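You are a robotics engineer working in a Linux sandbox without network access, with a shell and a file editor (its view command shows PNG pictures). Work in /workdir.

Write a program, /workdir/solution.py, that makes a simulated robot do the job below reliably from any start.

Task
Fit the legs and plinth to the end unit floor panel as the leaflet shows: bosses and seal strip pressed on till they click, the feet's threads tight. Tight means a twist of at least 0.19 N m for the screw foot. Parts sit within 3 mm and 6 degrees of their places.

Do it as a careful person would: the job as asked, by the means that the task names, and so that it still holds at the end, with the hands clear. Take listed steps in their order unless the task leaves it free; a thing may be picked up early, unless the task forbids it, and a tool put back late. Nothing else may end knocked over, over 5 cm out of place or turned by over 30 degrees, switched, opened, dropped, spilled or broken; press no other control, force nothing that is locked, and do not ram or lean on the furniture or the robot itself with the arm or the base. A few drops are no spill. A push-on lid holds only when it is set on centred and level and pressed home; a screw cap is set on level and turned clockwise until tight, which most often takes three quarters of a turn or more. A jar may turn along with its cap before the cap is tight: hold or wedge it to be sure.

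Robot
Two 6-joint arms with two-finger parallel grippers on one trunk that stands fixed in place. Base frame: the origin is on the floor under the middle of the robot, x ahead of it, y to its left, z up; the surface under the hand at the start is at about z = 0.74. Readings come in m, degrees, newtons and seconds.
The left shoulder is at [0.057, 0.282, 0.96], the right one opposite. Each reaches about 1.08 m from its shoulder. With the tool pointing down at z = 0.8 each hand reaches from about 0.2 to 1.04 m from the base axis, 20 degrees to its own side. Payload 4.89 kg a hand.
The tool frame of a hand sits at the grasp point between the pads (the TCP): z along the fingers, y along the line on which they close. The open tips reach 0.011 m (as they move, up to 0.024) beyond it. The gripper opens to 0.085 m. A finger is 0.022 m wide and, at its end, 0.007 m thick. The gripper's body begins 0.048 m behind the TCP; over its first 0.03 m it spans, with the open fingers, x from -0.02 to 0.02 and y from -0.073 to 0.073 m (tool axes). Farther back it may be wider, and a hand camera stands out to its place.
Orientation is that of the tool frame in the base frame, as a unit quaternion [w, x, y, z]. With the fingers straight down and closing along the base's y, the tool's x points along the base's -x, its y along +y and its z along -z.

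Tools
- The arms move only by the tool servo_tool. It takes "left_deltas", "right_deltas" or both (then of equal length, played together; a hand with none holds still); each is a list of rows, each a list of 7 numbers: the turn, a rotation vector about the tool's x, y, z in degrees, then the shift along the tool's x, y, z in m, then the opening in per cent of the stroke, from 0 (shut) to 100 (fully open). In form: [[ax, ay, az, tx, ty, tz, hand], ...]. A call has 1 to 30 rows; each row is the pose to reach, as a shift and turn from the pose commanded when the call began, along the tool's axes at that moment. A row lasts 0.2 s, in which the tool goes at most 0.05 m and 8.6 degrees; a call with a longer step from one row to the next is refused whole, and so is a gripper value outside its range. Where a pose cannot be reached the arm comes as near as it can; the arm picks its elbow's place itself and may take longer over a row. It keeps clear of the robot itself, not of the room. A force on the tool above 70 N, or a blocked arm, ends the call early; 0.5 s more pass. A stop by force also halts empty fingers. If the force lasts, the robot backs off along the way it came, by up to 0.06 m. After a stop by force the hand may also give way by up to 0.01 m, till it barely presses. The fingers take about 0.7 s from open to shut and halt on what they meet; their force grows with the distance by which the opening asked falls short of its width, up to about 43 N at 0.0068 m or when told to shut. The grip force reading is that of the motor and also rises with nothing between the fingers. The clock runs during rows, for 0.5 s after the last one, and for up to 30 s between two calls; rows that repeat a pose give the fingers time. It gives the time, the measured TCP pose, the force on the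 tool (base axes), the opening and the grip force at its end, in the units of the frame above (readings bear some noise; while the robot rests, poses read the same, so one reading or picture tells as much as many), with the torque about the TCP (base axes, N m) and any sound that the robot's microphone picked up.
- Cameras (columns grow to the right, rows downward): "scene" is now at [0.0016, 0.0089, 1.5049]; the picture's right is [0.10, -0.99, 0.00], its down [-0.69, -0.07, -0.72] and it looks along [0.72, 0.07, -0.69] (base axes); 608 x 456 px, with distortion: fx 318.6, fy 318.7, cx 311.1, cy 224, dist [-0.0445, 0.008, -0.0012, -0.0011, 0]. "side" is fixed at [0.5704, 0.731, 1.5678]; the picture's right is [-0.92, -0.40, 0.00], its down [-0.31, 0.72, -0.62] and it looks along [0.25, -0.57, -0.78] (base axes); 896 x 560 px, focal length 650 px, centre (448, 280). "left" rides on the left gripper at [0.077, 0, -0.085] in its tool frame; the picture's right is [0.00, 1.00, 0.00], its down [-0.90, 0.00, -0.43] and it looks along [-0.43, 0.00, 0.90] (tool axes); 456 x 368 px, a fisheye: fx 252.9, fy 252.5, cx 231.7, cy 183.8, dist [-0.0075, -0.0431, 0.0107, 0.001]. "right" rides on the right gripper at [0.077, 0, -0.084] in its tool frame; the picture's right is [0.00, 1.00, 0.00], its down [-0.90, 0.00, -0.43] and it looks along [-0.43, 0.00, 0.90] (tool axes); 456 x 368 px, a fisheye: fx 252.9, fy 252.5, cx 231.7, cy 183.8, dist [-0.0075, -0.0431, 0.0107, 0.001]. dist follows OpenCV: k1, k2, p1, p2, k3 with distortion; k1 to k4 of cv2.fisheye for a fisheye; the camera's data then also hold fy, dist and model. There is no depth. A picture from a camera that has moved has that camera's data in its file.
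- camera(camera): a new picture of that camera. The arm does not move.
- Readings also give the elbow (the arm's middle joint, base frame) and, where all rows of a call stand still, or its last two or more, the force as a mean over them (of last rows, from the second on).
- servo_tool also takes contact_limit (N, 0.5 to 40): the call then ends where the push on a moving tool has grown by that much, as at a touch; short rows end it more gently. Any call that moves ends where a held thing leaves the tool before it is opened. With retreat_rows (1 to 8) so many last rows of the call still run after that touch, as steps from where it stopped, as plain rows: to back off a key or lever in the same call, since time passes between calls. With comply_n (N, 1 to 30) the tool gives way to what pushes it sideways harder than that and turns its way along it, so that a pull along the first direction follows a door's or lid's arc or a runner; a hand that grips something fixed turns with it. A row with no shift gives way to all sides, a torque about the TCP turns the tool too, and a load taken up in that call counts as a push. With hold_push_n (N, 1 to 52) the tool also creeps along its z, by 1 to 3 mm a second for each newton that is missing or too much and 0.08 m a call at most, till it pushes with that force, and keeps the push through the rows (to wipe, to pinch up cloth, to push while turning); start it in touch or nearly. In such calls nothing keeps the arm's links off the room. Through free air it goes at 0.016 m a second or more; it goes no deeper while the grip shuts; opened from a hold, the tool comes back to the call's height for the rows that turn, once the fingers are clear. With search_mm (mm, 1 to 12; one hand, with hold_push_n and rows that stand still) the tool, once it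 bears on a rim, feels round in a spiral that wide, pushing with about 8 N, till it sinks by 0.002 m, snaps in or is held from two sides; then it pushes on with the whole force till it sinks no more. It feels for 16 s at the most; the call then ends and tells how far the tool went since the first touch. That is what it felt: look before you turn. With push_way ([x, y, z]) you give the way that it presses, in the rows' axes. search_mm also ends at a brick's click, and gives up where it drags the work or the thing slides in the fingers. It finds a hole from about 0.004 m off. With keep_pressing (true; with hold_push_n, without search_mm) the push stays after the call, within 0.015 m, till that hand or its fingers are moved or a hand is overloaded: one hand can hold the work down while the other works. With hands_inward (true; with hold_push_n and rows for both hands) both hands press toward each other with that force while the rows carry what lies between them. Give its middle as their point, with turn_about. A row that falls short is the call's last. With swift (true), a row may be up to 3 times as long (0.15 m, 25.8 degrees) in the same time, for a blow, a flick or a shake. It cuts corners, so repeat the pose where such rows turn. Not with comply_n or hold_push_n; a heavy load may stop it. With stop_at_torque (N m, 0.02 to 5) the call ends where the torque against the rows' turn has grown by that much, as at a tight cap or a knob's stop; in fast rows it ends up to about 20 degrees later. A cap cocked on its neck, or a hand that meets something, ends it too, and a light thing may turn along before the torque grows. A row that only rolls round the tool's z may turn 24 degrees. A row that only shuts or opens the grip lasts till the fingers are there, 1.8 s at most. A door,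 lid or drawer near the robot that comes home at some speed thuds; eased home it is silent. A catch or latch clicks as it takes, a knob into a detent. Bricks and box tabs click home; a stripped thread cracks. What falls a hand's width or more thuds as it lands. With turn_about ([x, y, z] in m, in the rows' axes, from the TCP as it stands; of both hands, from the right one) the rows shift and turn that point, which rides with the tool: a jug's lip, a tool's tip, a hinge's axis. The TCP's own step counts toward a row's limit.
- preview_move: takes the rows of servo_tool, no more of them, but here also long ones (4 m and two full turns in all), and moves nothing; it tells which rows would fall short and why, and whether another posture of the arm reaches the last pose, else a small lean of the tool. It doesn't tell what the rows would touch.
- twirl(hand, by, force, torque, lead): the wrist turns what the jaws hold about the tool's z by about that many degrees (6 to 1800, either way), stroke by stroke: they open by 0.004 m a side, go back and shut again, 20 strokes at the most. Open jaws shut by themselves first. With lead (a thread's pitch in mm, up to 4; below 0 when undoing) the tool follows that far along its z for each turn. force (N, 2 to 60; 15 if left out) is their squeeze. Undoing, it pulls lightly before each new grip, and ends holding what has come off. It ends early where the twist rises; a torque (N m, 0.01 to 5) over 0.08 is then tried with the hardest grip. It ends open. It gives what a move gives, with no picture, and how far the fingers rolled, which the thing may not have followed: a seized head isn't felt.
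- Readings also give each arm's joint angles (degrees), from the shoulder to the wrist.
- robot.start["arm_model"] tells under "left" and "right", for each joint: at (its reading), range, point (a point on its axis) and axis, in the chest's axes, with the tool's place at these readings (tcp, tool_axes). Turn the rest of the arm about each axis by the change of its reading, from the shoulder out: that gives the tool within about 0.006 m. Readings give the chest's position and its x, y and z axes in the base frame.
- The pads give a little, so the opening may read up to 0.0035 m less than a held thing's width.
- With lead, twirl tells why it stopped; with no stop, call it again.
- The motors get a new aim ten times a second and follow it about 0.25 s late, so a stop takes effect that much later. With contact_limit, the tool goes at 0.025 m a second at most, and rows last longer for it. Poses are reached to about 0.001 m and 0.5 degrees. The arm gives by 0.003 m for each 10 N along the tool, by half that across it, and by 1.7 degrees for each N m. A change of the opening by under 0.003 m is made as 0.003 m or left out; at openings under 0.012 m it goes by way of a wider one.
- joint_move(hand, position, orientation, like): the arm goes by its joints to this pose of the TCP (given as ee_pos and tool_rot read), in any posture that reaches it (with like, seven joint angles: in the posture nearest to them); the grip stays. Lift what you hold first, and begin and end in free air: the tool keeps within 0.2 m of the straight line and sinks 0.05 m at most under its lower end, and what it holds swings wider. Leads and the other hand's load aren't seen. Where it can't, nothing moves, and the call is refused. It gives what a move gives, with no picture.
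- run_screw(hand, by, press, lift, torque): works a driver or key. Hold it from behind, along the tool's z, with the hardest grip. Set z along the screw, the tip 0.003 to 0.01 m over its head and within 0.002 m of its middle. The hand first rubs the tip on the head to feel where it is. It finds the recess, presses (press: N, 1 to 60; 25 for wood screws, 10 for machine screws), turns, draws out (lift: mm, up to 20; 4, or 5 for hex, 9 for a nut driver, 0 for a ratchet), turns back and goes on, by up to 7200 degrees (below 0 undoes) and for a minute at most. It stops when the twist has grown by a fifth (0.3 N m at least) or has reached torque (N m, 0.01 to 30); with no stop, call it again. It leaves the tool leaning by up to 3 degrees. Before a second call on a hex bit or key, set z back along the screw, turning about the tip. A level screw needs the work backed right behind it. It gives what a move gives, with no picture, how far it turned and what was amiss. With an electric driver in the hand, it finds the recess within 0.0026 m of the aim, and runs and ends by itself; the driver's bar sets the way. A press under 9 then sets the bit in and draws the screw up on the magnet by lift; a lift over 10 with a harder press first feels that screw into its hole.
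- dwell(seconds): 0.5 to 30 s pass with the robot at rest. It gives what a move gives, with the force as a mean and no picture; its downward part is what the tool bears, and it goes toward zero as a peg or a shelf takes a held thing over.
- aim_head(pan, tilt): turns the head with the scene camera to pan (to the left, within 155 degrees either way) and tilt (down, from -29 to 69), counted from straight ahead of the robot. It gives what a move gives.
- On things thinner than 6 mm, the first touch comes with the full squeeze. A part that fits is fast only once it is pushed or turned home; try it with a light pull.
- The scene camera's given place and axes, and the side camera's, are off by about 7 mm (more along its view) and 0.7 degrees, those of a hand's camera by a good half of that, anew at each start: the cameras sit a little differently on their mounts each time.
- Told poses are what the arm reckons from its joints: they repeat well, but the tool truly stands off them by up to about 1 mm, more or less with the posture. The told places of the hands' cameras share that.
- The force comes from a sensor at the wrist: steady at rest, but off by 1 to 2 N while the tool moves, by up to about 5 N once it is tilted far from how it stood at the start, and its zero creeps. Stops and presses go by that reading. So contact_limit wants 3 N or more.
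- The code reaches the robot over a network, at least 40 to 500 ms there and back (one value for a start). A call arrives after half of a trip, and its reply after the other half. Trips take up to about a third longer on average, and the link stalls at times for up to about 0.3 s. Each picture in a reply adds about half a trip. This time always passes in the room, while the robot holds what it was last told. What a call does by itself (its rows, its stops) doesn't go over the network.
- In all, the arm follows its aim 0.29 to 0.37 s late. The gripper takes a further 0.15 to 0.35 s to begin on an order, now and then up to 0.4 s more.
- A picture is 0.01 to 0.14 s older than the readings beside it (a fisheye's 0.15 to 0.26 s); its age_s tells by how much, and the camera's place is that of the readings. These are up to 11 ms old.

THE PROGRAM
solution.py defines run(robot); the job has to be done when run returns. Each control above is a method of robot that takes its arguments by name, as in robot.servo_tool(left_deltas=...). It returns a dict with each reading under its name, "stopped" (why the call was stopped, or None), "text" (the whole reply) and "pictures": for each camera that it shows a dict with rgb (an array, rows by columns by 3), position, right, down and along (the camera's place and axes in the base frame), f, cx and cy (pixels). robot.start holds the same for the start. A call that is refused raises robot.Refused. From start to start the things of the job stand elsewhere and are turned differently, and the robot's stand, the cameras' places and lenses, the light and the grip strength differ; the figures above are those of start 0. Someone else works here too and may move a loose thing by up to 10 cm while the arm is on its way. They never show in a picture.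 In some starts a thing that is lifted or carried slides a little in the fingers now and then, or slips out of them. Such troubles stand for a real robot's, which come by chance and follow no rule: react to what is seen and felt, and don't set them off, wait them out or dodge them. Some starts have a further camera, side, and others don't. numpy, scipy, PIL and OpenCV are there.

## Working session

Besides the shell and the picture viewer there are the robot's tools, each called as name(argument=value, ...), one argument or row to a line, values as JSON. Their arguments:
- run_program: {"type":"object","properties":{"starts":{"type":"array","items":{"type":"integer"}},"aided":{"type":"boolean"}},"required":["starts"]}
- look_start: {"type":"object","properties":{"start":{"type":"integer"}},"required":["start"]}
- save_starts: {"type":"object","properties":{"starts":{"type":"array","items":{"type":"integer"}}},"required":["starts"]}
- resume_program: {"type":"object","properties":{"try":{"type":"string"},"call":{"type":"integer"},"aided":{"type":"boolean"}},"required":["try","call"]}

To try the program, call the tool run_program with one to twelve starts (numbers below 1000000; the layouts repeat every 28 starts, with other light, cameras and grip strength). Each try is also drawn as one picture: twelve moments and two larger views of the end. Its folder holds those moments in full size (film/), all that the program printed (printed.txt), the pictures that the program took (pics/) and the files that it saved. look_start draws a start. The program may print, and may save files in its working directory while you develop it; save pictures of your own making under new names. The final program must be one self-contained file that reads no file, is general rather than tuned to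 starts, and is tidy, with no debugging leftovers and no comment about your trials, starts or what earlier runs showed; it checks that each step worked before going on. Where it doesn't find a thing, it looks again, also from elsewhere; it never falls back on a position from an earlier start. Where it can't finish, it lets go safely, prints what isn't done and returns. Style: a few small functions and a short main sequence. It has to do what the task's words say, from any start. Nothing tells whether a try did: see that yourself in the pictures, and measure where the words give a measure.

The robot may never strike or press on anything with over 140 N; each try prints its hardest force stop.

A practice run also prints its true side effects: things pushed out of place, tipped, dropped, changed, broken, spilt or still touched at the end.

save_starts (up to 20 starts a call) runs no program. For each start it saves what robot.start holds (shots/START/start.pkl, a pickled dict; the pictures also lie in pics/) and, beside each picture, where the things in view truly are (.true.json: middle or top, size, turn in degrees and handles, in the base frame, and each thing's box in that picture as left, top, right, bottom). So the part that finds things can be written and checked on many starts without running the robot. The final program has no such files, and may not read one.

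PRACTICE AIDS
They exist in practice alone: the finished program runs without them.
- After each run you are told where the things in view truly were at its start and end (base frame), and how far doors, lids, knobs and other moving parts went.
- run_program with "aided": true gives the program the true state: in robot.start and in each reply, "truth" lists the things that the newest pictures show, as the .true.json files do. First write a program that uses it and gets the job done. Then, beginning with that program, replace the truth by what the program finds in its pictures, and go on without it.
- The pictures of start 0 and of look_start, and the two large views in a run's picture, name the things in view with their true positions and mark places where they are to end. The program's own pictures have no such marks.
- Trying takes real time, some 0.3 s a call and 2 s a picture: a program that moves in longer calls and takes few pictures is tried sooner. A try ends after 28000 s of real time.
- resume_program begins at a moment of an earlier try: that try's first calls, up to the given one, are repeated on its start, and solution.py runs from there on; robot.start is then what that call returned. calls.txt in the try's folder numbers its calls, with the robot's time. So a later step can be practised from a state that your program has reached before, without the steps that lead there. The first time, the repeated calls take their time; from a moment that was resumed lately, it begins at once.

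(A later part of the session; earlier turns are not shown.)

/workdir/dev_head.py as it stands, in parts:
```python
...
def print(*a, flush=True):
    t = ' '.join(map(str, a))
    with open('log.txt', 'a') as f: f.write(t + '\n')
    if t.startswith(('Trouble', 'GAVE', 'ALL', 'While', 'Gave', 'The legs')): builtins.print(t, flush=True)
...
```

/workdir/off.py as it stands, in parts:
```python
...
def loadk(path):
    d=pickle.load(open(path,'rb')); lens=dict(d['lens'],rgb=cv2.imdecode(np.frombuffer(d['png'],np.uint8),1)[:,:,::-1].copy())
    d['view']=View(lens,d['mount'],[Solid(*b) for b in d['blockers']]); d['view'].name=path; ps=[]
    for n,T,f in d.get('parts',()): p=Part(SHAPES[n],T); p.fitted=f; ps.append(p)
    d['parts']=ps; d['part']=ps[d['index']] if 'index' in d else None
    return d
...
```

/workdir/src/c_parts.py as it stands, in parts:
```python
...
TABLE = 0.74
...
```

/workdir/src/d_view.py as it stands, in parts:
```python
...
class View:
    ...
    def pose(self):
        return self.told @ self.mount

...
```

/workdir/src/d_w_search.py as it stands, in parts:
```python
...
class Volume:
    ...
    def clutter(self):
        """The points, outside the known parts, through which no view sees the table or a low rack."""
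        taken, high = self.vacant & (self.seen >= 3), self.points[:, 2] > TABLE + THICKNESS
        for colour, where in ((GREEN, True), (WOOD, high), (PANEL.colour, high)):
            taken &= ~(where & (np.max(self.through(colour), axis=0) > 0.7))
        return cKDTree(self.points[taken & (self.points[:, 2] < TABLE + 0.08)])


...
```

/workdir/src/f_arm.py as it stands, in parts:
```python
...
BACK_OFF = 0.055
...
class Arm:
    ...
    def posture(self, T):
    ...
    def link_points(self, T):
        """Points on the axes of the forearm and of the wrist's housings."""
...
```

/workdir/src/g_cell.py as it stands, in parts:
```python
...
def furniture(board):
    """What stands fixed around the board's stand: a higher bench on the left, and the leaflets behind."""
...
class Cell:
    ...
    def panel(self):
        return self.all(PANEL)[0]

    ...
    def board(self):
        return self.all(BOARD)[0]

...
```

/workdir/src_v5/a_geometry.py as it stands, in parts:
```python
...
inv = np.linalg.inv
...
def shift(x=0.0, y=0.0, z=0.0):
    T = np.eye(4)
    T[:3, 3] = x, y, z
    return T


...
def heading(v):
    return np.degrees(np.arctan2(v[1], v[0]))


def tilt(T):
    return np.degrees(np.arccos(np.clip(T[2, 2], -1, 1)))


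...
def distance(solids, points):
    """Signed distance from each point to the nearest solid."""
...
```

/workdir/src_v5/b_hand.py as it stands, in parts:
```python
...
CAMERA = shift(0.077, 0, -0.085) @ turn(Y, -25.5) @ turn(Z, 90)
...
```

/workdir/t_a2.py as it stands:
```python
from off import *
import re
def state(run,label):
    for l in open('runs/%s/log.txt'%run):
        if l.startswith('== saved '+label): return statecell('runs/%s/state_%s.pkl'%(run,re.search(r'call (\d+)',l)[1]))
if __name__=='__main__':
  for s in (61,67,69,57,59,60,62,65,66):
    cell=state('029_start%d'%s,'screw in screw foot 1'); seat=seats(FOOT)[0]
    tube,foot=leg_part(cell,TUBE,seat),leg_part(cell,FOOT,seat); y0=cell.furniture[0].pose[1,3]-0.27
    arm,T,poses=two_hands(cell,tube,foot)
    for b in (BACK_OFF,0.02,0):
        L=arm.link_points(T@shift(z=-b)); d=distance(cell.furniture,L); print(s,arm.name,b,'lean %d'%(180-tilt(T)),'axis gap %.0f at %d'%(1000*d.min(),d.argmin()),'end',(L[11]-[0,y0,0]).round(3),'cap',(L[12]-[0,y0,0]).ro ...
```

```bash
cd /workdir && export OMP_NUM_THREADS=1 && cat > t_l.py <<'E'
from t_a2 import *
cell=state('029_start71','fit leg boss 2'); arm=cell.arms[0]
d=loadk('runs/029_start71/k011_assembly.pkl'); T=d['view'].told@inv(CAMERA)
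d2=loadk('runs/029_start71/k012_after.pkl'); T2=d2['view'].told@inv(CAMERA)@shift(z=BACK_OFF)
y0=cell.furniture[0].pose[1,3]-0.27
print('y0',y0,[ (s.pose[:3,3].round(3),s.half) for s in cell.furniture[3:]])
for S in (T,T2):
    L=arm.link_points(S); dd=distance(cell.furniture,L); print(S[:3,3],180-tilt(S),heading(S[:3,2]),arm.posture(S).round(2)); print(np.c_[L,dd][[0,6,9,10,11,12,17,18,22]].round(3))
    print('parts', [(p.shape.name, distance(p.solids,L[:13]).min().round(3)) for p in cell.parts if distance(p.solids,L[:13]).min()<0.12])
E
python3 t_l.py; python3 t_a2.py
```

```text
y0 -0.149513414168627 [(array([1.003, 0.71 , 0.76 ]), array([0.48, 0.34, 0.12])), (array([1.163, 0.745, 0.905]), array([0.32 , 0.305, 0.025])), (array([1.318, 0.71 , 0.985]), array([0.165, 0.34 , 0.105]))]
[0.7487 0.0872 0.8171] 40.00558376852973 10.11795695362438 [-21.94   0.55  -0.02  35.42  19.95 -25.76]
[[0.346 0.305 1.253 0.418]
 [0.468 0.256 1.085 0.241]
 [0.529 0.231 1.001 0.184]
 [0.55  0.223 0.973 0.174]
 [0.57  0.215 0.944 0.169]
 [0.578 0.233 0.944 0.152]
 [0.52  0.09  0.944 0.287]
 [0.497 0.099 0.927 0.276]
 [0.596 0.06  1.002 0.334]]
parts [('leg tube', np.float64(0.084)), ('leg tube', np.float64(0.084))]
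[0.7484 0.0873 0.789 ] 40.37249677198517 8.80666355690274 [-21.72   0.55  -0.05  36.22  19.21 -25.98]
[[0.36  0.301 1.236 0.398]
 [0.474 0.255 1.061 0.22 ]
 [0.53  0.233 0.973 0.166]
 [0.549 0.225 0.944 0.159]
 [0.568 0.218 0.914 0.157]
 [0.576 0.236 0.914 0.139]
 [0.519 0.093 0.914 0.279]
 [0.496 0.102 0.897 0.27 ]
 [0.593 0.063 0.973 0.321]]
parts [('leg tube', np.float64(0.061)), ('leg tube', np.float64(0.059)), ('leg tube', np.float64(0.113))]
61 left 0.055 lean 59 axis gap 90 at 11 end [0.621 0.585 0.97 ] cap [0.618 0.605 0.97 ] elbow [0.36 0.55 1.26]
61 left 0.02 lean 59 axis gap 67 at 11 end [0.639 0.561 0.947] cap [0.638 0.581 0.947] elbow [0.38 0.54 1.24]
61 left 0 lean 59 axis gap 54 at 11 end [0.65  0.548 0.934] cap [0.649 0.568 0.934] elbow [0.39 0.54 1.23]
67 left 0.055 lean 59 axis gap 93 at 11 end [0.644 0.581 0.973] cap [0.64  0.601 0.973] elbow [0.37 0.53 1.25]
67 left 0.02 lean 59 axis gap 69 at 11 end [0.66  0.557 0.949] cap [0.657 0.577 0.949] elbow [0.39 0.52 1.23]
67 left 0 lean 59 axis gap 55 at 11 end [0.669 0.544 0.935] cap [0.667 0.564 0.935] elbow [0.4  0.51 1.22]
69 left 0.055 lean 60 axis gap 99 at 11 end [0.608 0.573 0.979] cap [0.602 0.592 0.979] elbow [0.35 0.5  1.26]
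69 left 0.02 lean 60 axis gap 74 at 11 end [0.624 0.55  0.954] cap [0.62  0.57  0.954] elbow [0.37 0.49 1.24]
69 left 0 lean 60 axis gap 60 at 11 end [0.634 0.538 0.94 ] cap [0.63  0.557 0.94 ] elbow [0.38 0.49 1.23]
57 right 0.055 lean 52 axis gap 334 at 25 end [ 0.682 -0.138  0.981] cap [ 0.688 -0.158  0.981] elbow [ 0.38 -0.23  1.22]
57 right 0.02 lean 52 axis gap 324 at 25 end [ 0.698 -0.114  0.959] cap [ 0.704 -0.133  0.959] elbow [ 0.4  -0.21  1.19]
57 right 0 lean 52 axis gap 319 at 25 end [ 0.707 -0.099  0.946] cap [ 0.714 -0.118  0.946] elbow [ 0.41 -0.2   1.18]
59 right 0.055 lean 51 axis gap 329 at 25 end [ 0.698 -0.189  0.98 ] cap [ 0.705 -0.208  0.98 ] elbow [ 0.39 -0.3   1.2 ]
59 right 0.02 lean 51 axis gap 318 at 25 end [ 0.714 -0.164  0.958] cap [ 0.721 -0.183  0.958] elbow [ 0.41 -0.29  1.17]
59 right 0 lean 51 axis gap 312 at 25 end [ 0.723 -0.15   0.945] cap [ 0.73  -0.168  0.945] elbow [ 0.41 -0.28  1.15]
60 left 0.055 lean 59 axis gap 104 at 11 end [0.595 0.549 0.984] cap [0.588 0.568 0.984] elbow [0.34 0.46 1.27]
60 left 0.02 lean 59 axis gap 79 at 11 end [0.612 0.527 0.959] cap [0.606 0.547 0.959] elbow [0.36 0.46 1.25]
60 left 0 lean 59 axis gap 65 at 12 end [0.622 0.515 0.945] cap [0.617 0.534 0.945] elbow [0.37 0.45 1.24]
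62 right 0.055 lean 52 axis gap 338 at 25 end [ 0.687 -0.155  0.978] cap [ 0.693 -0.173  0.978] elbow [ 0.39 -0.26  1.21]
62 right 0.02 lean 52 axis gap 326 at 25 end [ 0.703 -0.13   0.955] cap [ 0.71  -0.149  0.955] elbow [ 0.4  -0.24  1.18]
62 right 0 lean 52 axis gap 320 at 25 end [ 0.713 -0.116  0.942] cap [ 0.72  -0.135  0.942] elbow [ 0.41 -0.23  1.16]
65 left 0.055 lean 59 axis gap 102 at 11 end [0.656 0.586 0.982] cap [0.652 0.606 0.982] elbow [0.37 0.53 1.24]
65 left 0.02 lean 59 axis gap 77 at 11 end [0.67  0.562 0.957] cap [0.667 0.582 0.957] elbow [0.39 0.52 1.23]
65 left 0 lean 59 axis gap 63 at 11 end [0.678 0.548 0.943] cap [0.676 0.568 0.943] elbow [0.4  0.51 1.21]
66 left 0.055 lean 60 axis gap 104 at 11 end [0.634 0.537 0.984] cap [0.628 0.556 0.984] elbow [0.36 0.46 1.25]
66 left 0.02 lean 60 axis gap 79 at 12 end [0.649 0.514 0.959] cap [0.644 0.533 0.959] elbow [0.38 0.45 1.23]
66 left 0 lean 60 axis gap 65 at 12 end [0.658 0.501 0.945] cap [0.654 0.52  0.945] elbow [0.39 0.44 1.22]
```

```bash
cd /workdir && grep -l "hold_push_n': [345][0-9]" runs/0*/printed.txt; ls -la ex*.py e27.py m[1-5].py; for r in 019 020 021 022 023 024 025; do echo == $r; tail -n 12 runs/${r}_start2/solution.py | cut -c1-200 | grep -v STATE; done; cat /tmp/bash_jobs.1000/e6880ec39960/stdout | tail -n +9
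```

```text
runs/007_start2/printed.txt
runs/016_start2/printed.txt
runs/017_start2/printed.txt
runs/022_start2/printed.txt
runs/023_start2/printed.txt
runs/025_start2/printed.txt
runs/026_start0/printed.txt
runs/026_start8/printed.txt
runs/028_start44/printed.txt
runs/028_start50/printed.txt
-rw-r--r-- 1 agent agent 2845 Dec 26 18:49 e27.py
-rw-r--r-- 1 agent agent 1259 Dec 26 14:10 ex1.py
-rw-r--r-- 1 agent agent 3709 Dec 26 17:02 ex10.py
-rw-r--r-- 1 agent agent 1249 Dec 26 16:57 ex11.py
-rw-r--r-- 1 agent agent 3681 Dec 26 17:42 ex12.py
-rw-r--r-- 1 agent agent 1797 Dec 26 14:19 ex2.py
-rw-r--r-- 1 agent agent  978 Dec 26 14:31 ex3.py
-rw-r--r-- 1 agent agent  195 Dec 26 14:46 ex4.py
-rw-r--r-- 1 agent agent 1693 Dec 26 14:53 ex5.py
-rw-r--r-- 1 agent agent 1884 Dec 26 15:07 ex6.py
-rw-r--r-- 1 agent agent 1236 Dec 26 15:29 ex7.py
-rw-r--r-- 1 agent agent 3789 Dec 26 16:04 ex8.py
-rw-r--r-- 1 agent agent 3751 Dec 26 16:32 ex9.py
-rw-r--r-- 1 agent agent  614 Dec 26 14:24 m1.py
-rw-r--r-- 1 agent agent  749 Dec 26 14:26 m2.py
-rw-r--r-- 1 agent agent 2935 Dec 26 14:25 m3.py
-rw-r--r-- 1 agent agent 1608 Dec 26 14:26 m4.py
-rw-r--r-- 1 agent agent 2690 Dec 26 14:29 m5.py
== 019
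        hold.move(shift(z=0.016)@aim); hold.move(shift(z=0.003)@aim,contact_limit=4); err(hold,goal,'flat %d'%x)
        hold.move(shift(z=0.015-hold.height(goal))@hold.pose)
    B=sight_board(cell,hold,goal); goal=max(alike(STRIP,B@shift(z=0.13)),key=lambda T:T[:3,0]@hold.pose[:3,0])
    end=shift(y=-0.15*np.sign(goal[:3,1]@(arm.pose[:3,0]*-1))); log('low end',apply(goal@end,[0,0,0]))
    tip=lambda a: end@turn(X,a*-np.sign(end[1,3]))@inv(end)
    hold.move(shift(z=0.02)@goal@tip(3))
    for x in (0,1,-1,2,-2):
        aim=shift(*u*x*0.001)@goal
        hold.move(shift(z=0.016)@aim@tip(3)); hold.move(shift(z=0.004)@aim@tip(3),contact_limit=4); err(hold,goal@tip(3),'tilted %d'%x)
        hold.move(shift(z=0.015-hold.height(goal@tip(3)))@hold.pose)
    part.goal=goal; part.offset=hold.offset; save(cell,'strip')
== 020
        c=hold.push(f); err(hold,goal,'push %d'%f)
        if c: break
    if not c: return
    hold.push(1,3); err(hold,goal,'relaxed')
    hold.move(shift(*-0.004*P[:3,1])@hold.pose); err(hold,goal,'dragged'); arm.look(); truth(cell,'board','grille','ring')
    let_go(cell,hold); part.pose=P@seats(STRIP)[0]; part.fitted=True
    after(cell,part,arm,[.002,.002,.002,1,1,1]); truth(cell,'board','grille')
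    save(cell,'strip')
    s=seats(FOOT)[2]; m,hold=grab(cell,FOOT,s); arm=hold.arm; log('lean',tilt(m.grip.pose)); goal=line_up(cell,hold,m.goal); where(hold,goal,'above')
    enter(cell,hold,goal); hold.push(5); where(hold,goal,'push'); arm.look(); truth(cell,'foot','tube')
    m.part.goal=goal; m.part.offset=hold.offset; m.part.arm=arm.name; save(cell,'foot in')
== 021
def run(robot):
    cell,resumed=restore(robot); P=cell.panel.pose; part=[p for p in cell.all(FOOT) if hasattr(p,'goal')][0]
    hold=rehold(cell,part); arm=hold.arm; goal=part.goal; u=P[:3,0]
    def feet():
        arm.look()
        for t in arm.robot.last.get('truth') or []:
            if np.linalg.norm(np.array(t['centre'])[:2]-goal[:2,3])<0.02: print('      true', t['name'], t['centre'], 'yaw', t['yaw'], 'tilt', t['tilt'])
    log('roll',arm.posture(arm.pose)[5])
    for k in range(8):
        r=arm.call('twirl',hand=arm.name,by=180,force=20,torque=0.25,lead=2.0); print(r['text'][-500:] if k==0 else ''); log('  z',1000*(arm.pose@hold.offset-goal)[:3,3],arm.force,np.array(r[arm.name+
        if r['stopped']: break
== 022
        print('      true',[(t['name'][-4:], t['centre'], t['yaw'], t['tilt']) for t in arm.robot.last.get('truth') or [] if np.linalg.norm(np.array(t['centre'])[:2]-goal[:2,3])<0.02])
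    def about(a): return C@turn(Z,a)@inv(C)
    def show(t): log('  ',t,'z',1000*(arm.pose@hold.offset-goal)[:3,3],arm.force,np.array(arm.readings[arm.name+'_torque']),'roll',arm.posture(arm.pose)[5],arm.opening)
    C=shift(*hold.pose[:3,3]); done=0
    for stroke in range(4):
        hold.push(40,12); show('pushed')
        while arm.posture(arm.pose)[5]<125:
            T=arm.pose; r=arm.play([about(-a)@T for a in np.arange(1,7)*7.5]+[about(-45)@T],hold_push_n=40,push_way=list(map(float,-T[2,:3])),stop_at_torque=0.35); done+=45; show(done); feet()
            if r['stopped']: return
        hold.push(1,6); show('relaxed'); arm.fingers(0.07); T=arm.pose
        arm.play([about(a)@T for a in np.arange(1,37)*7.5]); arm.fingers(0); show('regrip'); hold.offset=inv(arm.pose)@shift(*C[:2,3],(T@hold.offset)[2,3])
== 023
    def feet():
        arm.robot.camera(camera=arm.name)
        print('      true',[(t['name'][-4:], t['centre'], t['yaw'], t['tilt']) for t in arm.robot.last.get('truth') or [] if np.linalg.norm(np.array(t['centre'])[:2]-goal[:2,3])<0.02])
    def show(t): log('  ',t,'z',1000*(arm.pose-goal)[:3,3],arm.force,np.array(arm.readings[arm.name+'_torque']),'roll',arm.posture(arm.pose)[5],arm.opening)
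    arm.fingers(0.07); z=arm.pose[2,3]; T=shift(*goal[:2,3],z)@turn(Z,heading(arm.pose[:3,1])-90)@DOWN
    arm.line(T); arm.look(); arm.fingers(0); show('grip'); hold.push(40,12); show('pushed')
    for k in range(18):
        T=arm.pose; r=arm.play([T@turn(Z,a) for a in (5,10,15,15)],hold_push_n=40,stop_at_torque=0.33); show(k*15+15); feet()
        if r['stopped']: break
    arm.call('dwell',seconds=1); show('dwell')
    hold.push(1,6); show('relaxed'); arm.fingers(0.07); show('open'); arm.look(); feet()
== 024
        arm.robot.camera(camera=arm.name)
        print('      true',[(t['name'][-4:], t['centre'], t['yaw'], t['tilt']) for t in arm.robot.last.get('truth') or [] if np.linalg.norm(np.array(t['centre'])[:2]-goal[:2,3])<0.02])
    def show(t): log('  ',t,'z',1000*(arm.pose-goal)[:3,3],arm.force,np.array(arm.readings[arm.name+'_torque']),'roll',arm.posture(arm.pose)[5],arm.opening)
    z=arm.pose[2,3]; T=shift(*goal[:2,3],z)@turn(Z,heading(arm.pose[:3,1])-90)@DOWN
    arm.play([T@turn(Z,-20*k) for k in range(1,10)]); arm.fingers(0); show('grip')
    for F in (20,40,50):
      for lim in (0.1,0.15,0.2,0.25,0.3,0.4):
        hold.push(F,10); T=arm.pose; show('pushed')
        r=arm.play([T@turn(Z,a) for a in (2,4,6,8,10,12,14,16,18,20)],hold_push_n=F,stop_at_torque=lim); show('F%d lim %.2f %s'%(F,lim,'STOP' if r['stopped'] else '')); feet()
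        if not r['stopped'] and lim>0.14: break
    hold.push(1,6); arm.fingers(0.07)
== 025
        arm.robot.camera(camera=arm.name)
        print('      true',[(t['name'][-4:], t['centre'], t['yaw'], t['tilt']) for t in arm.robot.last.get('truth') or [] if np.linalg.norm(np.array(t['centre'])[:2]-goal[:2,3])<0.02])
    def show(t): log('  ',t,'z',1000*(arm.pose-goal)[:3,3],arm.force,np.array(arm.readings[arm.name+'_torque']),'roll',arm.posture(arm.pose)[5],arm.opening)
    z=arm.pose[2,3]; T=shift(*goal[:2,3],z)@turn(Z,heading(arm.pose[:3,1])-90)@DOWN
    arm.line(T); arm.play([arm.pose@turn(Z,-20*k) for k in range(1,9)]); arm.line(T@turn(Z,-160)); arm.fingers(0); show("grip")
    for F in (20,40,50):
      for lim in (0.1,0.15,0.2,0.25,0.3,0.4):
        hold.push(F,10); T=arm.pose; show('pushed')
        r=arm.play([T@turn(Z,a) for a in (2,4,6,8,10,12,14,16,18,20)],hold_push_n=F,stop_at_torque=lim); show('F%d lim %.2f %s'%(F,lim,'STOP' if r['stopped'] else '')); feet()
        if not r['stopped'] and lim>0.14: break
    hold.push(1,6); arm.fingers(0.07)
```

```bash
cd /workdir && grep -v "servo_tool {'hold_push_n'" runs/025_start2/printed.txt | cut -c1-260 | head -50; grep -A45 "run down" runs/029_start57/log.txt | cut -c1-200 | head -110
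```

```text
   grip z [-0.25  0.31 46.68] [ 0.  -2.5  2.5] [-0.33  0.03 -0.01] roll -138.16 0.0552
   pushed z [ 0.05  0.11 46.38] [-1.7 -3.  20.6] [-0.39  0.24  0.02] roll -138.32 0.0552
   F20 lim 0.10 STOP z [-0.15  0.51 46.68] [ 0.2 -0.5  1.5] [-0.04 -0.01  0.  ] roll -137.31 0.0552
      true [('tube', [0.74, 0.056, 0.828], 1.0, 0), ('boss', [0.739, 0.055, 0.768], -154.0, 0)]
   pushed z [ 0.25  0.51 46.38] [-2.  -1.6 20.2] [-0.19  0.23  0.  ] roll -137.3 0.0552
   F20 lim 0.15 STOP z [ 0.25  0.71 46.68] [ 0.1 -0.5  1.2] [ 0.   -0.01  0.  ] roll -130.13 0.0552
      true [('tube', [0.74, 0.056, 0.828], -6.0, 0), ('boss', [0.739, 0.055, 0.768], -154.0, 0)]
   pushed z [ 0.55  0.81 46.38] [-2.2 -1.8 18.8] [-0.09  0.18  0.01] roll -130.27 0.0552
   F20 lim 0.20  z [ 0.35  1.11 46.38] [-2.5 -1.2 20.7] [-0.16  0.29  0.03] roll -110.49 0.0552
      true [('tube', [0.74, 0.056, 0.828], -26.0, 0), ('boss', [0.739, 0.055, 0.768], -154.0, 0)]
   pushed z [ 1.15  1.51 45.88] [-4.3 -3.2 39.8] [-0.15  0.34  0.01] roll -110.44 0.0552
   F40 lim 0.10 STOP z [ 1.45  1.41 46.18] [-1.5 -0.9  4.1] [0.   0.18 0.  ] roll -109.94 0.0552
      true [('tube', [0.74, 0.056, 0.828], -26.0, 1), ('boss', [0.739, 0.055, 0.768], -154.0, 0)]
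   pushed z [ 1.75  1.31 45.58] [-5.4 -3.7 39.7] [-0.23  0.43 -0.03] roll -109.93 0.0552
   F40 lim 0.15 STOP z [ 2.15  1.21 45.98] [-2.  -0.6  4.1] [-0.06  0.16 -0.01] roll -109.1 0.0552
      true [('tube', [0.741, 0.056, 0.828], -27.0, 1), ('boss', [0.739, 0.055, 0.768], -154.0, 0)]
   pushed z [ 2.25  1.41 45.28] [-5.9 -3.8 40. ] [-0.27  0.48 -0.03] roll -109.04 0.0552
   F40 lim 0.20 STOP z [ 2.55  1.41 45.78] [-1.  -0.8  3.3] [-0.07  0.14  0.02] roll -107.66 0.0552
      true [('tube', [0.741, 0.056, 0.828], -29.0, 1), ('boss', [0.739, 0.055, 0.768], -154.0, 0)]
   pushed z [ 2.85  1.71 45.28] [-6.5 -3.7 40.4] [-0.27  0.5   0.  ] roll -107.63 0.0552
   F40 lim 0.25 STOP z [ 2.85  1.81 45.68] [-1.2 -0.2  4.2] [-0.13  0.11  0.01] roll -100.77 0.0552
      true [('tube', [0.741, 0.056, 0.828], -36.0, 2), ('boss', [0.739, 0.055, 0.768], -155.0, 0)]
   pushed z [ 2.65  2.01 45.18] [-6.7 -4.  39.4] [-0.35  0.43  0.05] roll -100.72 0.0552
   F40 lim 0.30 STOP z [ 3.15  1.51 45.48] [-0.7 -0.5  3.5] [-0.16  0.12 -0.01] roll -90.71 0.0552
      true [('tube', [0.741, 0.056, 0.828], -44.0, 2), ('boss', [0.739, 0.055, 0.768], -158.0, 0)]
   pushed z [ 3.05  1.71 44.98] [-7.2 -3.6 40.2] [-0.32  0.45  0.03] roll -90.68 0.0552
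   F40 lim 0.40  z [ 2.75  2.21 44.78] [-6.8 -2.2 40.3] [-0.17  0.56  0.11] roll -71.06 0.0552
      true [('tube', [0.741, 0.056, 0.828], -64.0, 2), ('boss', [0.739, 0.055, 0.768], -161.0, 0)]
   pushed z [ 3.65  3.01 34.68] [-6.4 -2.2 45.3] [-0.06  0.46  0.04] roll -70.81 0.0552
   F50 lim 0.10 STOP z [ 4.45  2.91 32.88] [-0.3 -0.5  1.7] [ 0.02  0.08 -0.02] roll -70.53 0.0552
      true [('tube', [0.742, 0.056, 0.828], -64.0, 2), ('boss', [0.739, 0.055, 0.768], -161.0, 0)]
   pushed z [ 4.15  3.41 15.58] [-11.2  -4.9  45.3] [-0.32  0.68  0.01] roll -70.31 0.0593
   F50 lim 0.15 STOP z [ 4.55  3.31 16.08] [-2.  -0.7  4.5] [-0.11  0.22 -0.02] roll -69.44 0.0588
      true [('tube', [0.742, 0.056, 0.828], -67.0, 2), ('boss', [0.74, 0.055, 0.768], -162.0, 0)]
   pushed z [ 4.05  3.41 15.28] [-11.8  -5.6  49.4] [-0.28  0.76 -0.06] roll -69.4 0.0588
   F50 lim 0.20 STOP z [ 4.25  3.51 15.68] [-2.  -0.6  3.7] [-0.13  0.17 -0.02] roll -67.91 0.0588
      true [('tube', [0.742, 0.057, 0.828], -68.0, 2), ('boss', [0.74, 0.055, 0.768], -162.0, 0)]
   pushed z [ 3.95  4.11 14.98] [-12.5  -5.8  50.9] [-0.35  0.76 -0.06] roll -67.86 0.0588
   F50 lim 0.25 STOP z [ 4.35  4.21 15.48] [-2.2 -0.2  2.6] [-0.13  0.06 -0.03] roll -65.35 0.0583
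      true [('tube', [0.742, 0.057, 0.828], -71.0, 3), ('boss', [0.74, 0.055, 0.768], -162.0, 0)]
   pushed z [ 4.35  4.41 14.88] [-12.1  -5.6  48.8] [-0.3   0.65 -0.05] roll -65.32 0.0588
   F50 lim 0.30 STOP z [ 4.75  4.31 15.28] [-1.1 -0.5  2.7] [-0.03  0.16  0.  ] roll -63.45 0.0583
      true [('tube', [0.742, 0.057, 0.828], -73.0, 3), ('boss', [0.74, 0.055, 0.768], -163.0, 0)]
   pushed z [ 4.45  4.31 14.48] [-11.7  -5.8  50.6] [-0.25  0.71 -0.04] roll -63.51 0.0588
   F50 lim 0.40 STOP z [ 4.95  4.01 14.68] [-1.7 -1.2  2.2] [-0.05  0.03 -0.01] roll -53.45 0.0583
      true [('tube', [0.742, 0.057, 0.828], -83.0, 3), ('boss', [0.74, 0.055, 0.768], -166.0, 0)]
  run down left 43 lean 0
  k65 assembly 0.79 [0.2 -0.5 0.3 -0.0 -0.0 -0.3] | true [-0.9 -0.4 -1. ] yaw 0 tilt 0/0
    left 9.0 sank 2.8 [1.1 -1.6 2.8]
    left 6.2 sank 3.1 [1.3 -0.7 2.3]
    left 3.4 sank 2.9 [1.3 -1.1 3.5]
    left 0.6 sank 0.2 [0.4 -0.5 2.9]
== saved screw in screw foot 1 step 18 call 380 t 761.6
  holder right lean 52 heading 66 gap 3.8 turner lean 29 n 5
  k66 assembly 0.71 [-0.9 -0.3 0.3 0.0 -0.0 -0.1] | true [-0.1 -0.1 -1.3] yaw 0 tilt 0/0
  k67 assembly 0.66 [0.9 0.6 -0.2 0.0 -0.1 0.2] | true [-0.9 -0.7 -1.2] yaw 0 tilt 0/0
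      4 0.13 0.26 [-0.6 -0.5 -0.5]
      6 0.16 0.26 [-1.2 -0.6 -0.4]
      8 0.19 0.27 [-0.7 -0.2 0.3]
      10 0.17 0.31 [-0.2 -0.6 -0.3]
      12 0.26 0.31 [-1.6 1.5 -1.9]
      14 0.26 0.32 [-0.3 -0.8 -3.1]
      16 0.27 0.33 [0.3 -1.6 -1.8]
      18 0.27 0.38 [0.3 -0.5 -2.9]
      20 0.29 0.29 [-2.3 -0.6 -1.4]
      22 0.64 0.71 [1.0 -0.1 -2.3]
    wrung [('tube', [-0.6, -0.5, -36.5], -101.0, 0), ('ring', [12.4, -0.5, -58.5], -89.0, 0), ('boss', [0.4, -0.5, -95.5], -103.0, 0), ('foot', [-0.6, -0.5, 20.5], -167.0, 0)]
== saved tighten screw foot 1 step 19 call 410 t 822.8
k68 reach screw foot right cost 0.0 lean 0 score 0.82 moved [0.3 0.4 0.0 -0.0 -0.0 -0.0] at [768.8 -330.6 740.7] | true [-0.8 -0.4 -0.7]  tilt 0/0
  width 0.0556 off [0.0 0.9 0.1] [0.5 -0.3 0.1]
  k69 held 0.76 [-0.1 0.6 -0.0 0.1 -0.6 -0.0] | true [-0.9 -0.6 -1.2]  tilt 1/0
  k70 assembly 0.81 [0.0 0.0 -0.1 0.0 0.1 -0.0] | true [-1.  -0.7 -1.1] yaw 0 tilt 0/0
   aim [0.0 0.0]
    touch [0.2 -0.4 0.2] [1.4 -0.2 1.8]
   home 0 False [0.1 0.0 -0.1] [1.0 -0.6 4.6]
  after k71 0.64 [-0.1 -0.7  1.4  0.2 -0.3  0. ] | true [-0.1 -1.5 -1. ]  tilt 0/0 t=857
== saved fit screw foot 2 step 20 call 429 t 856.8
  run down right 43 lean 0
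  k72 assembly 0.79 [-0.4 -0.5 -0.4 0.1 0.0 -0.1] | true [-0.6 -0.2 -0.7] yaw 0 tilt 0/0
    left 9.0 sank 3.0 [2.3 -0.6 3.1]
    left 6.2 sank 2.3 [0.7 -0.1 3.6]
    left 3.4 sank 3.1 [1.6 1.2 2.8]
    left 0.6 sank 0.8 [1.0 1.2 3.0]
== saved screw in screw foot 2 step 21 call 465 t 939.4
  holder right lean 60 heading 68 gap 8.5 turner lean 44 n 5
  k73 assembly 0.72 [-0.2 -0.3 0.2 -0.1 -0.0 -0.1] | true [-0.3  0.1 -0.9] yaw 0 tilt 0/0
  k74 assembly 0.73 [0.6 0.2 0.4 0.0 -0.0 0.1] | true [-0.9 -0.1 -1.4] yaw 0 tilt 0/0
      4 0.18 0.21 [0.6 -1.5 0.3]
      6 0.23 0.26 [0.1 -1.1 -0.1]
      8 0.20 0.30 [1.3 -0.6 -0.1]
      10 0.31 0.35 [0.0 -0.8 0.1]
      12 0.27 0.35 [3.3 -2.4 -0.2]
      14 0.34 0.29 [2.4 -0.8 -1.2]
      16 0.22 0.26 [2.7 -2.2 -0.7]
      18 0.34 0.31 [2.1 -2.7 -0.2]
      20 0.83 0.81 [1.9 -2.7 -0.3]
    wrung [('tube', [0.1, 1.1, -36.3], 172.0, 0), ('ring', [13.1, 1.1, -58.3], -90.0, 0), ('foot', [-0.9, 1.1, 19.7], 125.0, 0), ('boss', [0.1, 0.1, -95.3], -112.0, 0)]
== saved tighten screw foot 2 step 22 call 493 t 992.9
k75 reach screw foot right cost 0.1 lean 0 score 0.84 moved [0.2 0.2 0.0 0.0 -0.0 -0.0] at [906.7 -346.7 740.7] | true none
  width 0.0559 off [0.1 -0.3 0.8] [1.5 0.5 0.5]
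  k76 held 0.72 [-0.1 0.6 -0.0 -0.5 -0.5 -0.0] | true none
  k77 assembly 0.74 [0.0 0.9 -0.1 0.0 0.0 0.0] | true [-0.9 -1.  -1.2] yaw 0 tilt 0/0
   aim [0.0 0.0]
    touch [0.7 -0.6 -0.2] [0.9 -0.1 1.6]
   home 0 False [0.1 0.0 -0.1] [0.6 -0.2 4.9]
  after k78 0.76 [ 0.7  1.   0.3 -0.1  0.1 -0. ] | true none t=1029
== saved fit screw foot 3 step 23 call 512 t 1028.8
  run down left 43 lean 0
  k79 assembly 0.74 [0.3 -0.4 0.5 -0.0 -0.0 -0.1] | true [-1.2 -0.6 -1.7] yaw 0 tilt 0/0
    left 9.0 sank 2.1 [1.1 -0.2 2.0]
    left 6.2 sank 2.7 [0.6 -2.1 3.1]
    left 3.4 sank 2.5 [0.7 -1.7 2.5]
    left 0.6 sank 0.5 [0.6 -1.7 2.6]
== saved screw in screw foot 3 step 24 call 549 t 1114.3
  holder left lean 75 heading -13 gap 16.7 turner lean 0 n 43
  k80 assembly 0.70 [-0.8 0.0 0.1 -0.1 -0.0 -0.1] | true [-0.4 -0.6 -1.8] yaw 0 tilt 0/0
  k81 assembly 0.74 [0.3 0.6 -0.3 -0.0 0.1 0.0] | true [-0.6 -1.2 -1.5] yaw 0 tilt 0/0
      4 0.21 0.21 [2.0 -3.1 3.2]
      6 0.22 0.29 [4.1 -2.0 3.4]
      8 0.25 0.28 [2.9 -3.0 3.0]
      10 0.28 0.30 [2.7 -2.1 2.4]
      12 0.30 0.33 [2.4 -2.2 3.1]
      14 0.32 0.35 [3.4 -2.2 3.0]
      16 0.28 0.23 [4.4 -2.0 2.1]
      18 0.35 0.28 [3.1 -1.8 1.2]
      20 0.32 0.27 [2.6 -2.9 2.4]
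      22 0.53 0.48 [3.3 -2.5 2.1]
      24 0.51 0.43 [1.6 -3.3 0.9]
      26 0.59 0.52 [-0.1 -4.6 2.5]
    wrung [('tube', [-1.0, -0.6, -36.2], 155.0, 0), ('boss', [0.0, -0.6, -95.2], -56.0, 0)]
== saved tighten screw foot 3 step 25 call 580 t 1177.9
k82 reach screw foot right cost 0.6 lean 19 score 0.77 moved [-0.2 -0.1 0.0 -0.0 0.0 -0.0] at [798.7 -429.1 740.6] | true [-0.7  0.1 -0.6]  tilt 0/0
  width 0.0556 off [0.2 0.3 -0.2] [0.7 -1.2 1.4]
  k83 held 0.70 [-0.2 0.3 -0.0 -0.6 -0.4 0.1] | true [-0.2 -0.5 -0.3]  tilt 1/0
  k84 assembly 0.80 [-0.5 -0.5 0.1 0.0 0.0 0.1] | true [-0.2 -0.7 -1.6] yaw 0 tilt 0/0
   aim [0.0 0.0]
    touch [-0.1 -0.2 -0.1] [2.9 -0.2 0.8]
   home 0 False [-0.1 0.5 -0.4] [1.9 -0.8 4.6]
  after k85 0.78 [ 0.5  0.6 -0.  -0.2  0.  -0. ] | true [ 0.6  0.  -1.4]  tilt 0/0 t=1216
== saved fit screw foot 4 step 26 call 600 t 1215.7
  run down left 43 lean 0
  k86 assembly 0.78 [0.9 -0.5 -0.4 -0.2 -0.0 -0.2] | true [-1.1 -0.2 -1.2] yaw 0 tilt 0/0
    left 9.0 sank 2.2 [0.2 -2.0 3.5]
    left 6.2 sank 2.8 [0.6 -1.4 2.5]
    left 3.4 sank 2.7 [1.1 -0.9 2.7]
    left 0.6 sank 0.7 [0.3 -0.9 2.3]
== saved screw in screw foot 4 step 27 call 637 t 1300.2
  holder left lean 75 heading -28 gap 16.7 turner lean 0 n 43
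  k87 assembly 0.70 [-0.6 0.6 0.4 0.1 -0.0 -0.1] | true [-0.5 -0.9 -1.6] yaw 1 tilt 0/0
  k88 assembly 0.74 [0.4 -0.1 0.0 -0.1 0.1 0.2] | true [-0.8 -0.8 -1.6] yaw 0 tilt 0/0
      4 0.04 0.12 [2.0 -0.1 0.1]
      8 0.19 0.25 [2.0 -1.4 2.5]
      10 0.22 0.20 [1.8 -1.8 0.6]
      12 0.24 0.23 [1.8 -1.1 0.6]
      14 0.26 0.28 [2.0 -3.6 1.0]
      16 0.26 0.29 [1.6 -3.0 0.0]
```

```bash
cd /workdir && cat t_plan.py t_feet.py mock.py truths.py; cat /tmp/bash_jobs.1000/e6880ec39960/stdout | tail -n +9; ps aux | grep t_find | head -3
```

```text
from off import *
from mock import Mock
import time
NAMES={'end unit floor panel':PANEL,'leg boss':BOSS,'leg tube':TUBE,'screw foot':FOOT,'plinth peg ring':RING,'notched plinth board':BOARD,'plinth vent grille':GRILLE}
def truecell(n,rng=None):
    r=Mock(n); cell=Cell(r); rng=rng or np.random.default_rng(n)
    for t in r.start['truth']:
        sh=NAMES[t['name']]; R=turn(Z,t['yaw']+90)@turn(Y,t['tilt']); c=(sh.points.min(0)+sh.points.max(0))/2
        cell.parts.append(Part(sh,shift(*t['centre'])@R@shift(*-c)))
    cell.parts.append(Part(STRIP,shift(cell.panel.pose[0,3]-0.155,cell.panel.pose[1,3],TABLE)))
    B=cell.all(BOARD)[0].pose; cell.furniture=furniture(B)
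    cell.parts.append(Part(FOOT,shift(0.906,B[1,3]-0.247,TABLE)))
    if any(overlap(cell.parts[-1],p) for p in cell.parts[:-1]): cell.parts[-1].pose=shift(0.965,B[1,3]-0.13,TABLE)
    return cell
def lean(m): return round(np.degrees(np.arctan2(m.grip.pose[:3,2]@unit(np.cross(m.grip.pose[:3,1],-Z)),-m.grip.pose[2,2])))
def fmt(m): return f'{m.arm.name[0]}{lean(m)}:{m.cost:.1f}' if m else 'XXX'
def both_ways(cell,p,s):
    m=fitting_move(cell,p,s); o=p.shape.name.split()[-1]+' '+fmt(m)
    if not m or m.cost>5:
        m=stopover_move(cell,p,s,m.cost-1 if m else 20); o+=' park '+fmt(m)
        if m:
            o+=' tip%.0f x%.0f'%(tilt(m.start),1000*(inv(cell.panel.pose)@m.goal)[0,3]); p.pose=m.goal; o+=' then '+fmt(fitting_move(cell,p,s))
    return o
if __name__=='__main__':
  for n in map(int,sys.argv[1:]):
    cell=truecell(n); out=[]; t0=time.time(); P=cell.panel.pose
    for sh in ORDER:
        if sh is TUBE:
            for x in (STRIP,GRILLE): out.append(both_ways(cell,cell.all(x)[0],seats(x)[0]))
        if sh is BOARD: out.append(both_ways(cell,cell.board,seats(sh)[0]))
        o=[]
        for s in seats(sh):
            best=None
            for p in [p for p in cell.all(sh) if not p.fitted]: best=fitting_move(cell,p,s,limit=best.cost if best else 20) or best
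            p=best.part if best else p; p.pose=P@s; p.fitted=True; o.append(fmt(best))
        out.append(sh.name.split()[-1]+' '+' '.join(o))
    print(n,' | '.join(out),round(time.time()-t0),flush=True)
from t_plan import *
for n in map(int,sys.argv[1:]):
    cell=truecell(n); P=cell.panel.pose; out=[]
    cell.parts=[cell.panel]+[Part(sh,P@s) for sh in ORDER[:-1] for s in seats(sh)]
    for tube,seat in zip(cell.all(TUBE),seats(FOOT)):
        t0=time.time(); foot=Part(FOOT,P@shift(z=-THREAD)@seat); cell.parts.append(foot)
        arm,poses=max(((arm,sweep(arm,foot.pose,cell.room(foot))) for arm in cell.arms),key=lambda pair:len(pair[1]))
        o='%s%d/%d'%(arm.name[0],180-tilt(poses[0]),len(poses)) if poses else 'XX'; t1=time.time()
        try:
            h,T,ps=two_hands(cell,tube,foot); t=cell.other(h)
            o+=' H%s%d g%.0f T%d/%d'%(h.name[0],180-tilt(T),1000*h.clearance(T,SHAFT_OPEN,cell.room(tube)),180-tilt(ps[0]),len(ps)); t2=time.time()
            for a in cell.arms: cell.rest(a)
            cell.travel(h,T@shift(z=-BACK_OFF),SHAFT_OPEN); h.line(T,SHAFT); cell.travel(t,ps[0]@shift(z=-BACK_OFF),DISC_OPEN); t.line(ps[-1]@shift(z=-BACK_OFF)); cell.rest(t); h.line(T@shift(z=-BACK_OFF),SHAFT_OPEN); cell.rest(h)
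        except Trouble as e: o+=' XXX '+str(e); cell.readings.update(Mock(n).start); cell.arms[0].robot.d=dict(Mock(n).start)
        out.append(o+' %.0f+%.0fs'%(t1-t0,time.time()-t1))
    print(n,'(%.2f %.2f %d)'%(*P[:2,3],heading(P[:3,0])),' | '.join(out),flush=True)
import pickle,numpy as np
from scipy.spatial.transform import Rotation as Rot
from truths import things
class Mock:
    class Refused(Exception): pass
    def __init__(s,n):
        s.start=pickle.load(open(f'/workdir/shots/{n}/start.pkl','rb')); s.start['truth']=things(n); s.d=dict(s.start); s.calls=0
    def servo_tool(s,**k):
        s.calls+=1
        for h in('left','right'):
            rows=k.get(h+'_deltas')
            if rows is None: continue
            assert 1<=len(rows)<=30
            r=np.array([[0]*7]+rows); R=Rot.from_rotvec(r[:,:3],degrees=True)
            assert np.linalg.norm(np.diff(r[:,3:6],axis=0),axis=1).max()<=0.05,np.linalg.norm(np.diff(r[:,3:6],axis=0),axis=1).max()
            assert np.degrees((R[:-1].inv()*R[1:]).magnitude()).max()<=8.6,np.degrees((R[:-1].inv()*R[1:]).magnitude()).max()
            R0=Rot.from_quat(np.roll(s.d[h+'_tool_rot'],-1))
            s.d[h+'_ee_pos']=list(np.array(s.d[h+'_ee_pos'])+R0.apply(r[-1,3:6])); s.d[h+'_tool_rot']=list(np.roll((R0*R[-1]).as_quat(),1))
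            s.d[h+'_gripper_width']=r[-1,6]*0.00085; s.d['time_s']=round(s.d['time_s']+0.2*len(rows)+0.8,1)
        return dict(s.d)
    def camera(s,camera): return dict(s.d)
import json,glob,pickle,sys
def things(s):
    out=[]
    for f in sorted(glob.glob(f'shots/{s}/pics/*.true.json')):
        for t in json.load(open(f))['things']:
            if not any(o['name']==t['name'] and o['centre']==t['centre'] for o in out): out.append(t)
    return sorted(out,key=lambda t:t['name'])
if __name__=='__main__':
  for s in sys.argv[1:]:
    d=pickle.load(open(f'shots/{s}/start.pkl','rb'))
    print('START',s,d['left_ee_pos'],d['right_ee_pos'],d['chest position'],d['head pan, tilt'],list(d['pictures']))
    for t in things(s): print('   ',t['name'],t['centre'],t['size'],t['yaw'],t['tilt'],t['foot_top_z'],{k:v for k,v in t.items() if k not in('name','centre','size','yaw','tilt','foot_top_z','box')} or '')
agent     7560  0.0  0.0   4320  2656 ?        S    22:37   0:00 grep t_find
```

```bash
cd /workdir && ls shots/4/pics shots/9/pics; python3 - <<'E'
import cv2,numpy as np
ims=[cv2.imread(f'shots/{n}/pics/000_scene.png') for n in (4,9,10,14)]
ims=[cv2.resize(i[90:330,120:520],None,fx=2,fy=2,interpolation=cv2.INTER_CUBIC) for i in ims]
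cv2.imwrite('v/a.png',np.vstack([np.hstack(ims[:2]),np.hstack(ims[2:])]))
E
```

```text
shots/4/pics:
000_left.json
000_left.png
000_left.true.json
000_right.json
000_right.png
000_right.true.json
000_scene.json
000_scene.png
000_scene.true.json
000_side.json
000_side.png
000_side.true.json

shots/9/pics:
000_left.json
000_left.png
000_left.true.json
000_right.json
000_right.png
000_right.true.json
000_scene.json
000_scene.png
000_scene.true.json
000_side.json
000_side.png
000_side.true.json
```

View /workdir/v/a.png

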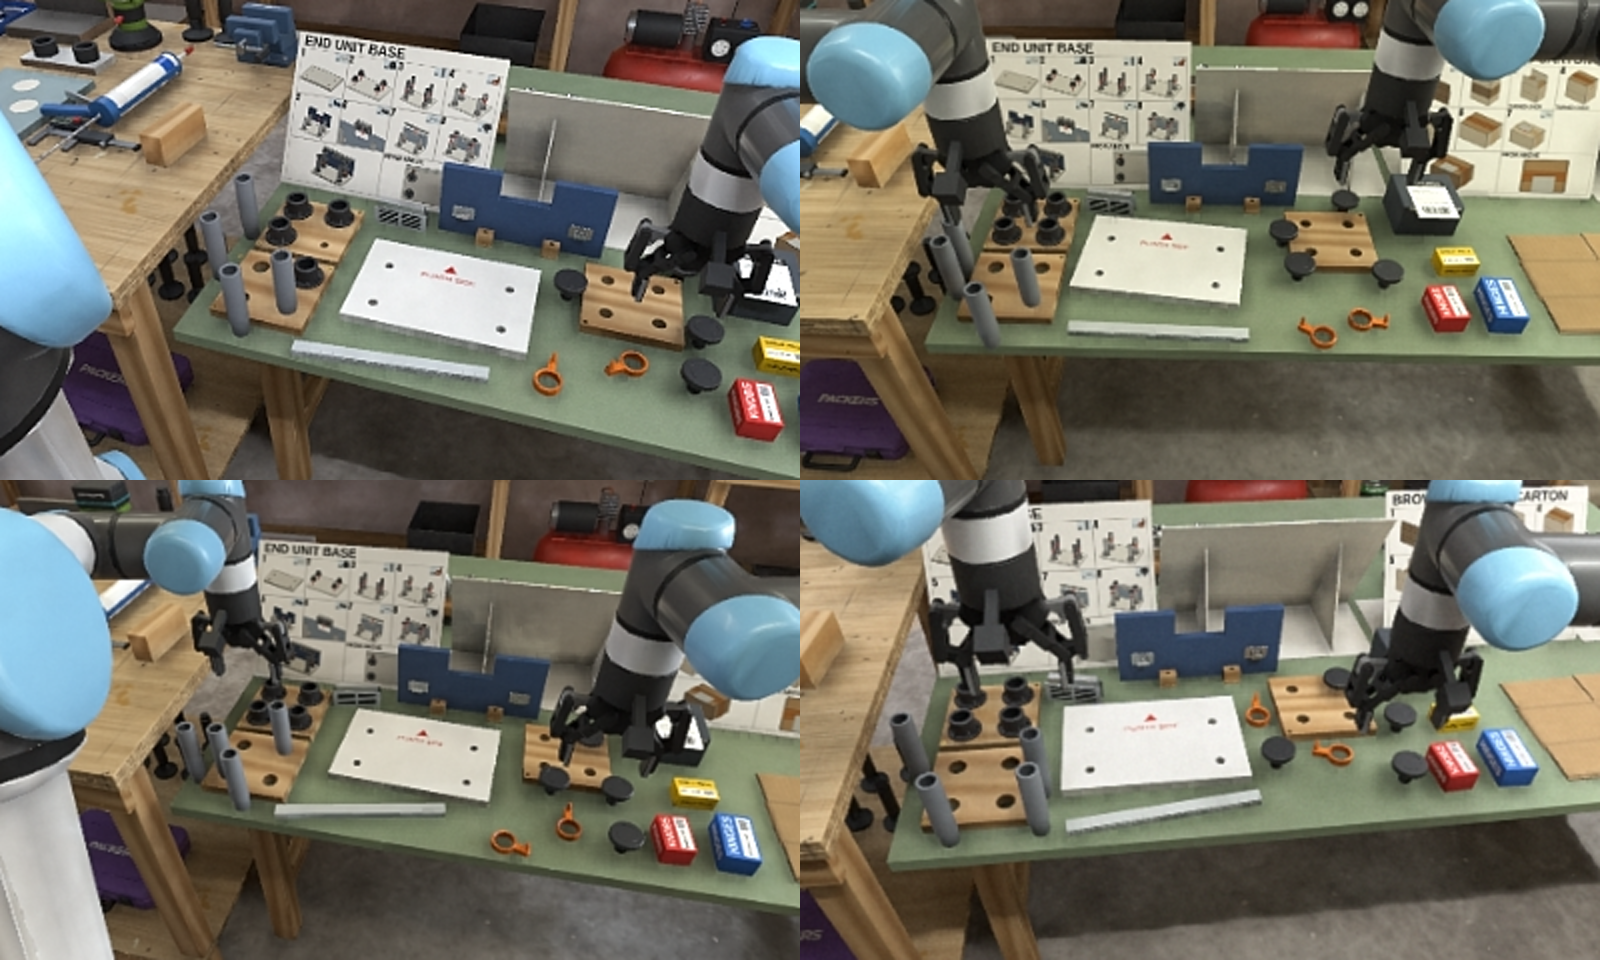

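```bash
cd /workdir && export OMP_NUM_THREADS=1 && cat > t_l.py <<'E'
from t_a2 import *
for s in (60,65,66):
    cell=state('029_start%d'%s,'find'); C=cell.clutter.data; y0=cell.board.pose[1,3]
    print(s,y0,cell.panel.pose[:2,3])
    for y in np.arange(-0.45,-0.2,0.02):
        print('%.2f'%y,' '.join('%3d'%(1000*(C[m,2].max()-TABLE)) if (m:=(np.abs(C[:,0]-x)<0.006)&(np.abs(C[:,1]-y0-y)<0.006)).any() else '  .' for x in np.arange(0.6,1.05,0.02)))
E
python3 t_l.py;  cat /tmp/bash_jobs.1000/e6880ec39960/stdout | tail -n +9
```

```text
60 0.05012183390843754 [0.7995 0.15  ]
-0.45   .   .   .   .   .   .   .   .   .   .   .   .   .   .   .   .   .   .   .   .   .   .   .
-0.43   .   .   .   .   .   .   .   .   .   .   .   .   .   .   .   .   .   .   .   .   .   .   .
-0.41   .   .   .   .   .   .   .   .   .   .   .   .   .   .   .   .   .   .   .   .   .   .   .
-0.39  52   .  62  67  62  62  57   .  62  32  37  37   .   .  37  27  37  37  37  57  77  57  22
-0.37  62   .  47  62  37  32  62   .  67   .  42   .   .   .  67  62  62  62  67  67  77  57  47
-0.35  67   .  52  77  77  72  57   .   .   .   .  17   .   .  77  72  72  72  72  72  72  22  57
-0.33  67   .  52  77  77  77  17   .   .   .  52  47   .   .  77  77  77  77  77  77   .  57  57
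-0.31  67   .   .   .   .  57  72   .   .   .  67  27   .   .   .  77  77   .  52  32  22  17  17
-0.29  17   .   .   .   .  62  77   .   .   .  72  47  17  17  17  17  77  77  67  47  32  17  17
-0.27  72   .   .   .   .   .   .   .   .   .  17  17  17  17  17  17  77  77  67  47   .   .  27
-0.25  17   .   .   .   .   .   .   .   .   .  17  17  17  17  17  17  17  77   .   .  77  77  42
-0.23  17   .   .   .   .   .  17  17   .   .  17  17  17  17  17  17  17  17   .   .  77  52  57
-0.21  17   .   .   .   .   .  17   .  17   .  17  17  17  17  17  17  17  17   .   .   .  72  77
65 -0.0494923860738305 [0.805  0.0653]
-0.45   .   .   .   .   .   .   .   .   .   .   .   .   .   .   .   .   .   .   .   .   .   .   .
-0.43   .   .   .   .   .   .   .   .   .   .   .   .   .   .   .   .   .   .   .   .   .   .   .
-0.41   .   .   .   .   .   .   .   .   .   .   .   .   .   .   .   .   .   .   .   .   .   .   .
-0.39  37   .  42  62  62  57  57   .  57  37  37  32   .   .   .  12  37  37  37  52  77  52  17
-0.37  57   .  42  72  32  67  62   .  67  67  42   .   .   .   .  62  62  62  62  67  77  57  47
-0.35  62   .  47  77  77  77  57   .  72  72   .   .   .   .  72  72  72  72  72  72  72  32  72
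-0.33  72   .  57  77  77  77   .   .  12   .   .   .   .   .  77  77  77  77  77  77  67  17  17
-0.31  77   .   .  77  77  77   .   .  17   .   .   .   .   .   .  77  77  77  57   .   .  17  17
-0.29  77   .   .   .   .   .   .  77   .   .  17  12  17  17  17  17  17  17   .   .   .  17  17
-0.27  77   .   .   .   .   .   .   .   .  17  17  17  17  17  17  17  17  17  47  27  22  17  77
-0.25  62   .   .  22   .   .   .   .   .  17  17  17  17  17  17  17  17  77  77  47  77  77  77
-0.23  77   .  17  77  17   .   .   .   .  17  17  17  17  17  17  17  17  72  57  47  77  77  77
-0.21  17   .   .  17  32   .   .   .   .  12  17  17  17  17  17  17  17  17   .   .   .  77  77
66 0.05028194308686525 [0.8175 0.1296]
-0.45   .   .   .   .   .   .   .   .   .   .   .   .   .   .   .   .   .   .   .   .   .   .   .
-0.43   .   .   .   .   .   .   .   .   .   .   .   .   .   .   .   .   .   .   .   .   .   .   .
-0.41  57   .   .  72  72  72  72   .  52  52  37  42   .  77   .  17  17  17  17  37  77  52  32
-0.39  62   .  42  67  62  62  57   .  62  37  37  42   .   .   .  22  32  32  32  62  77  57  22
-0.37  72   .  47  77  62  37  62   .   .   .  42   .   .   .   .  67  62  67  67  67  72  57  42
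-0.35  77   .  47  77  77  77  57   .   .   .   .   .   .   .   .  72  72  72  72  72  72  37  57
-0.33  77   .   .  77  77  77   .   .   .   .   .   .   .   .   .  77  77  77  77  77   .  17  17
-0.31  77   .  27  77  57   .   .   .  17  22   .   .   .   .   .   .   .   .   .   .   .  17  17
-0.29  77   .  47  77  67   .   .   .   .  52  17  17  17  17  17  17  17  17   .   .   .  17  17
-0.27  72   .  47  72  72   .   .   .   .  62  17  17  17  17  17  47  27  17   .   .   .  77  77
-0.25  77   .   .   .   .   .   .   .   .  12  17  17  17  17  57  62  47  27   .   .  77  77  77
-0.23  17   .   .   .   .   .   .   .   .  12  17  17  17  17  77  62  47  17   .   .   .  77  77
-0.21  17   .   .  17   .  17  17   .   .   2  17  17  17  17  17  17  17  17   .   .   .  17  77
```

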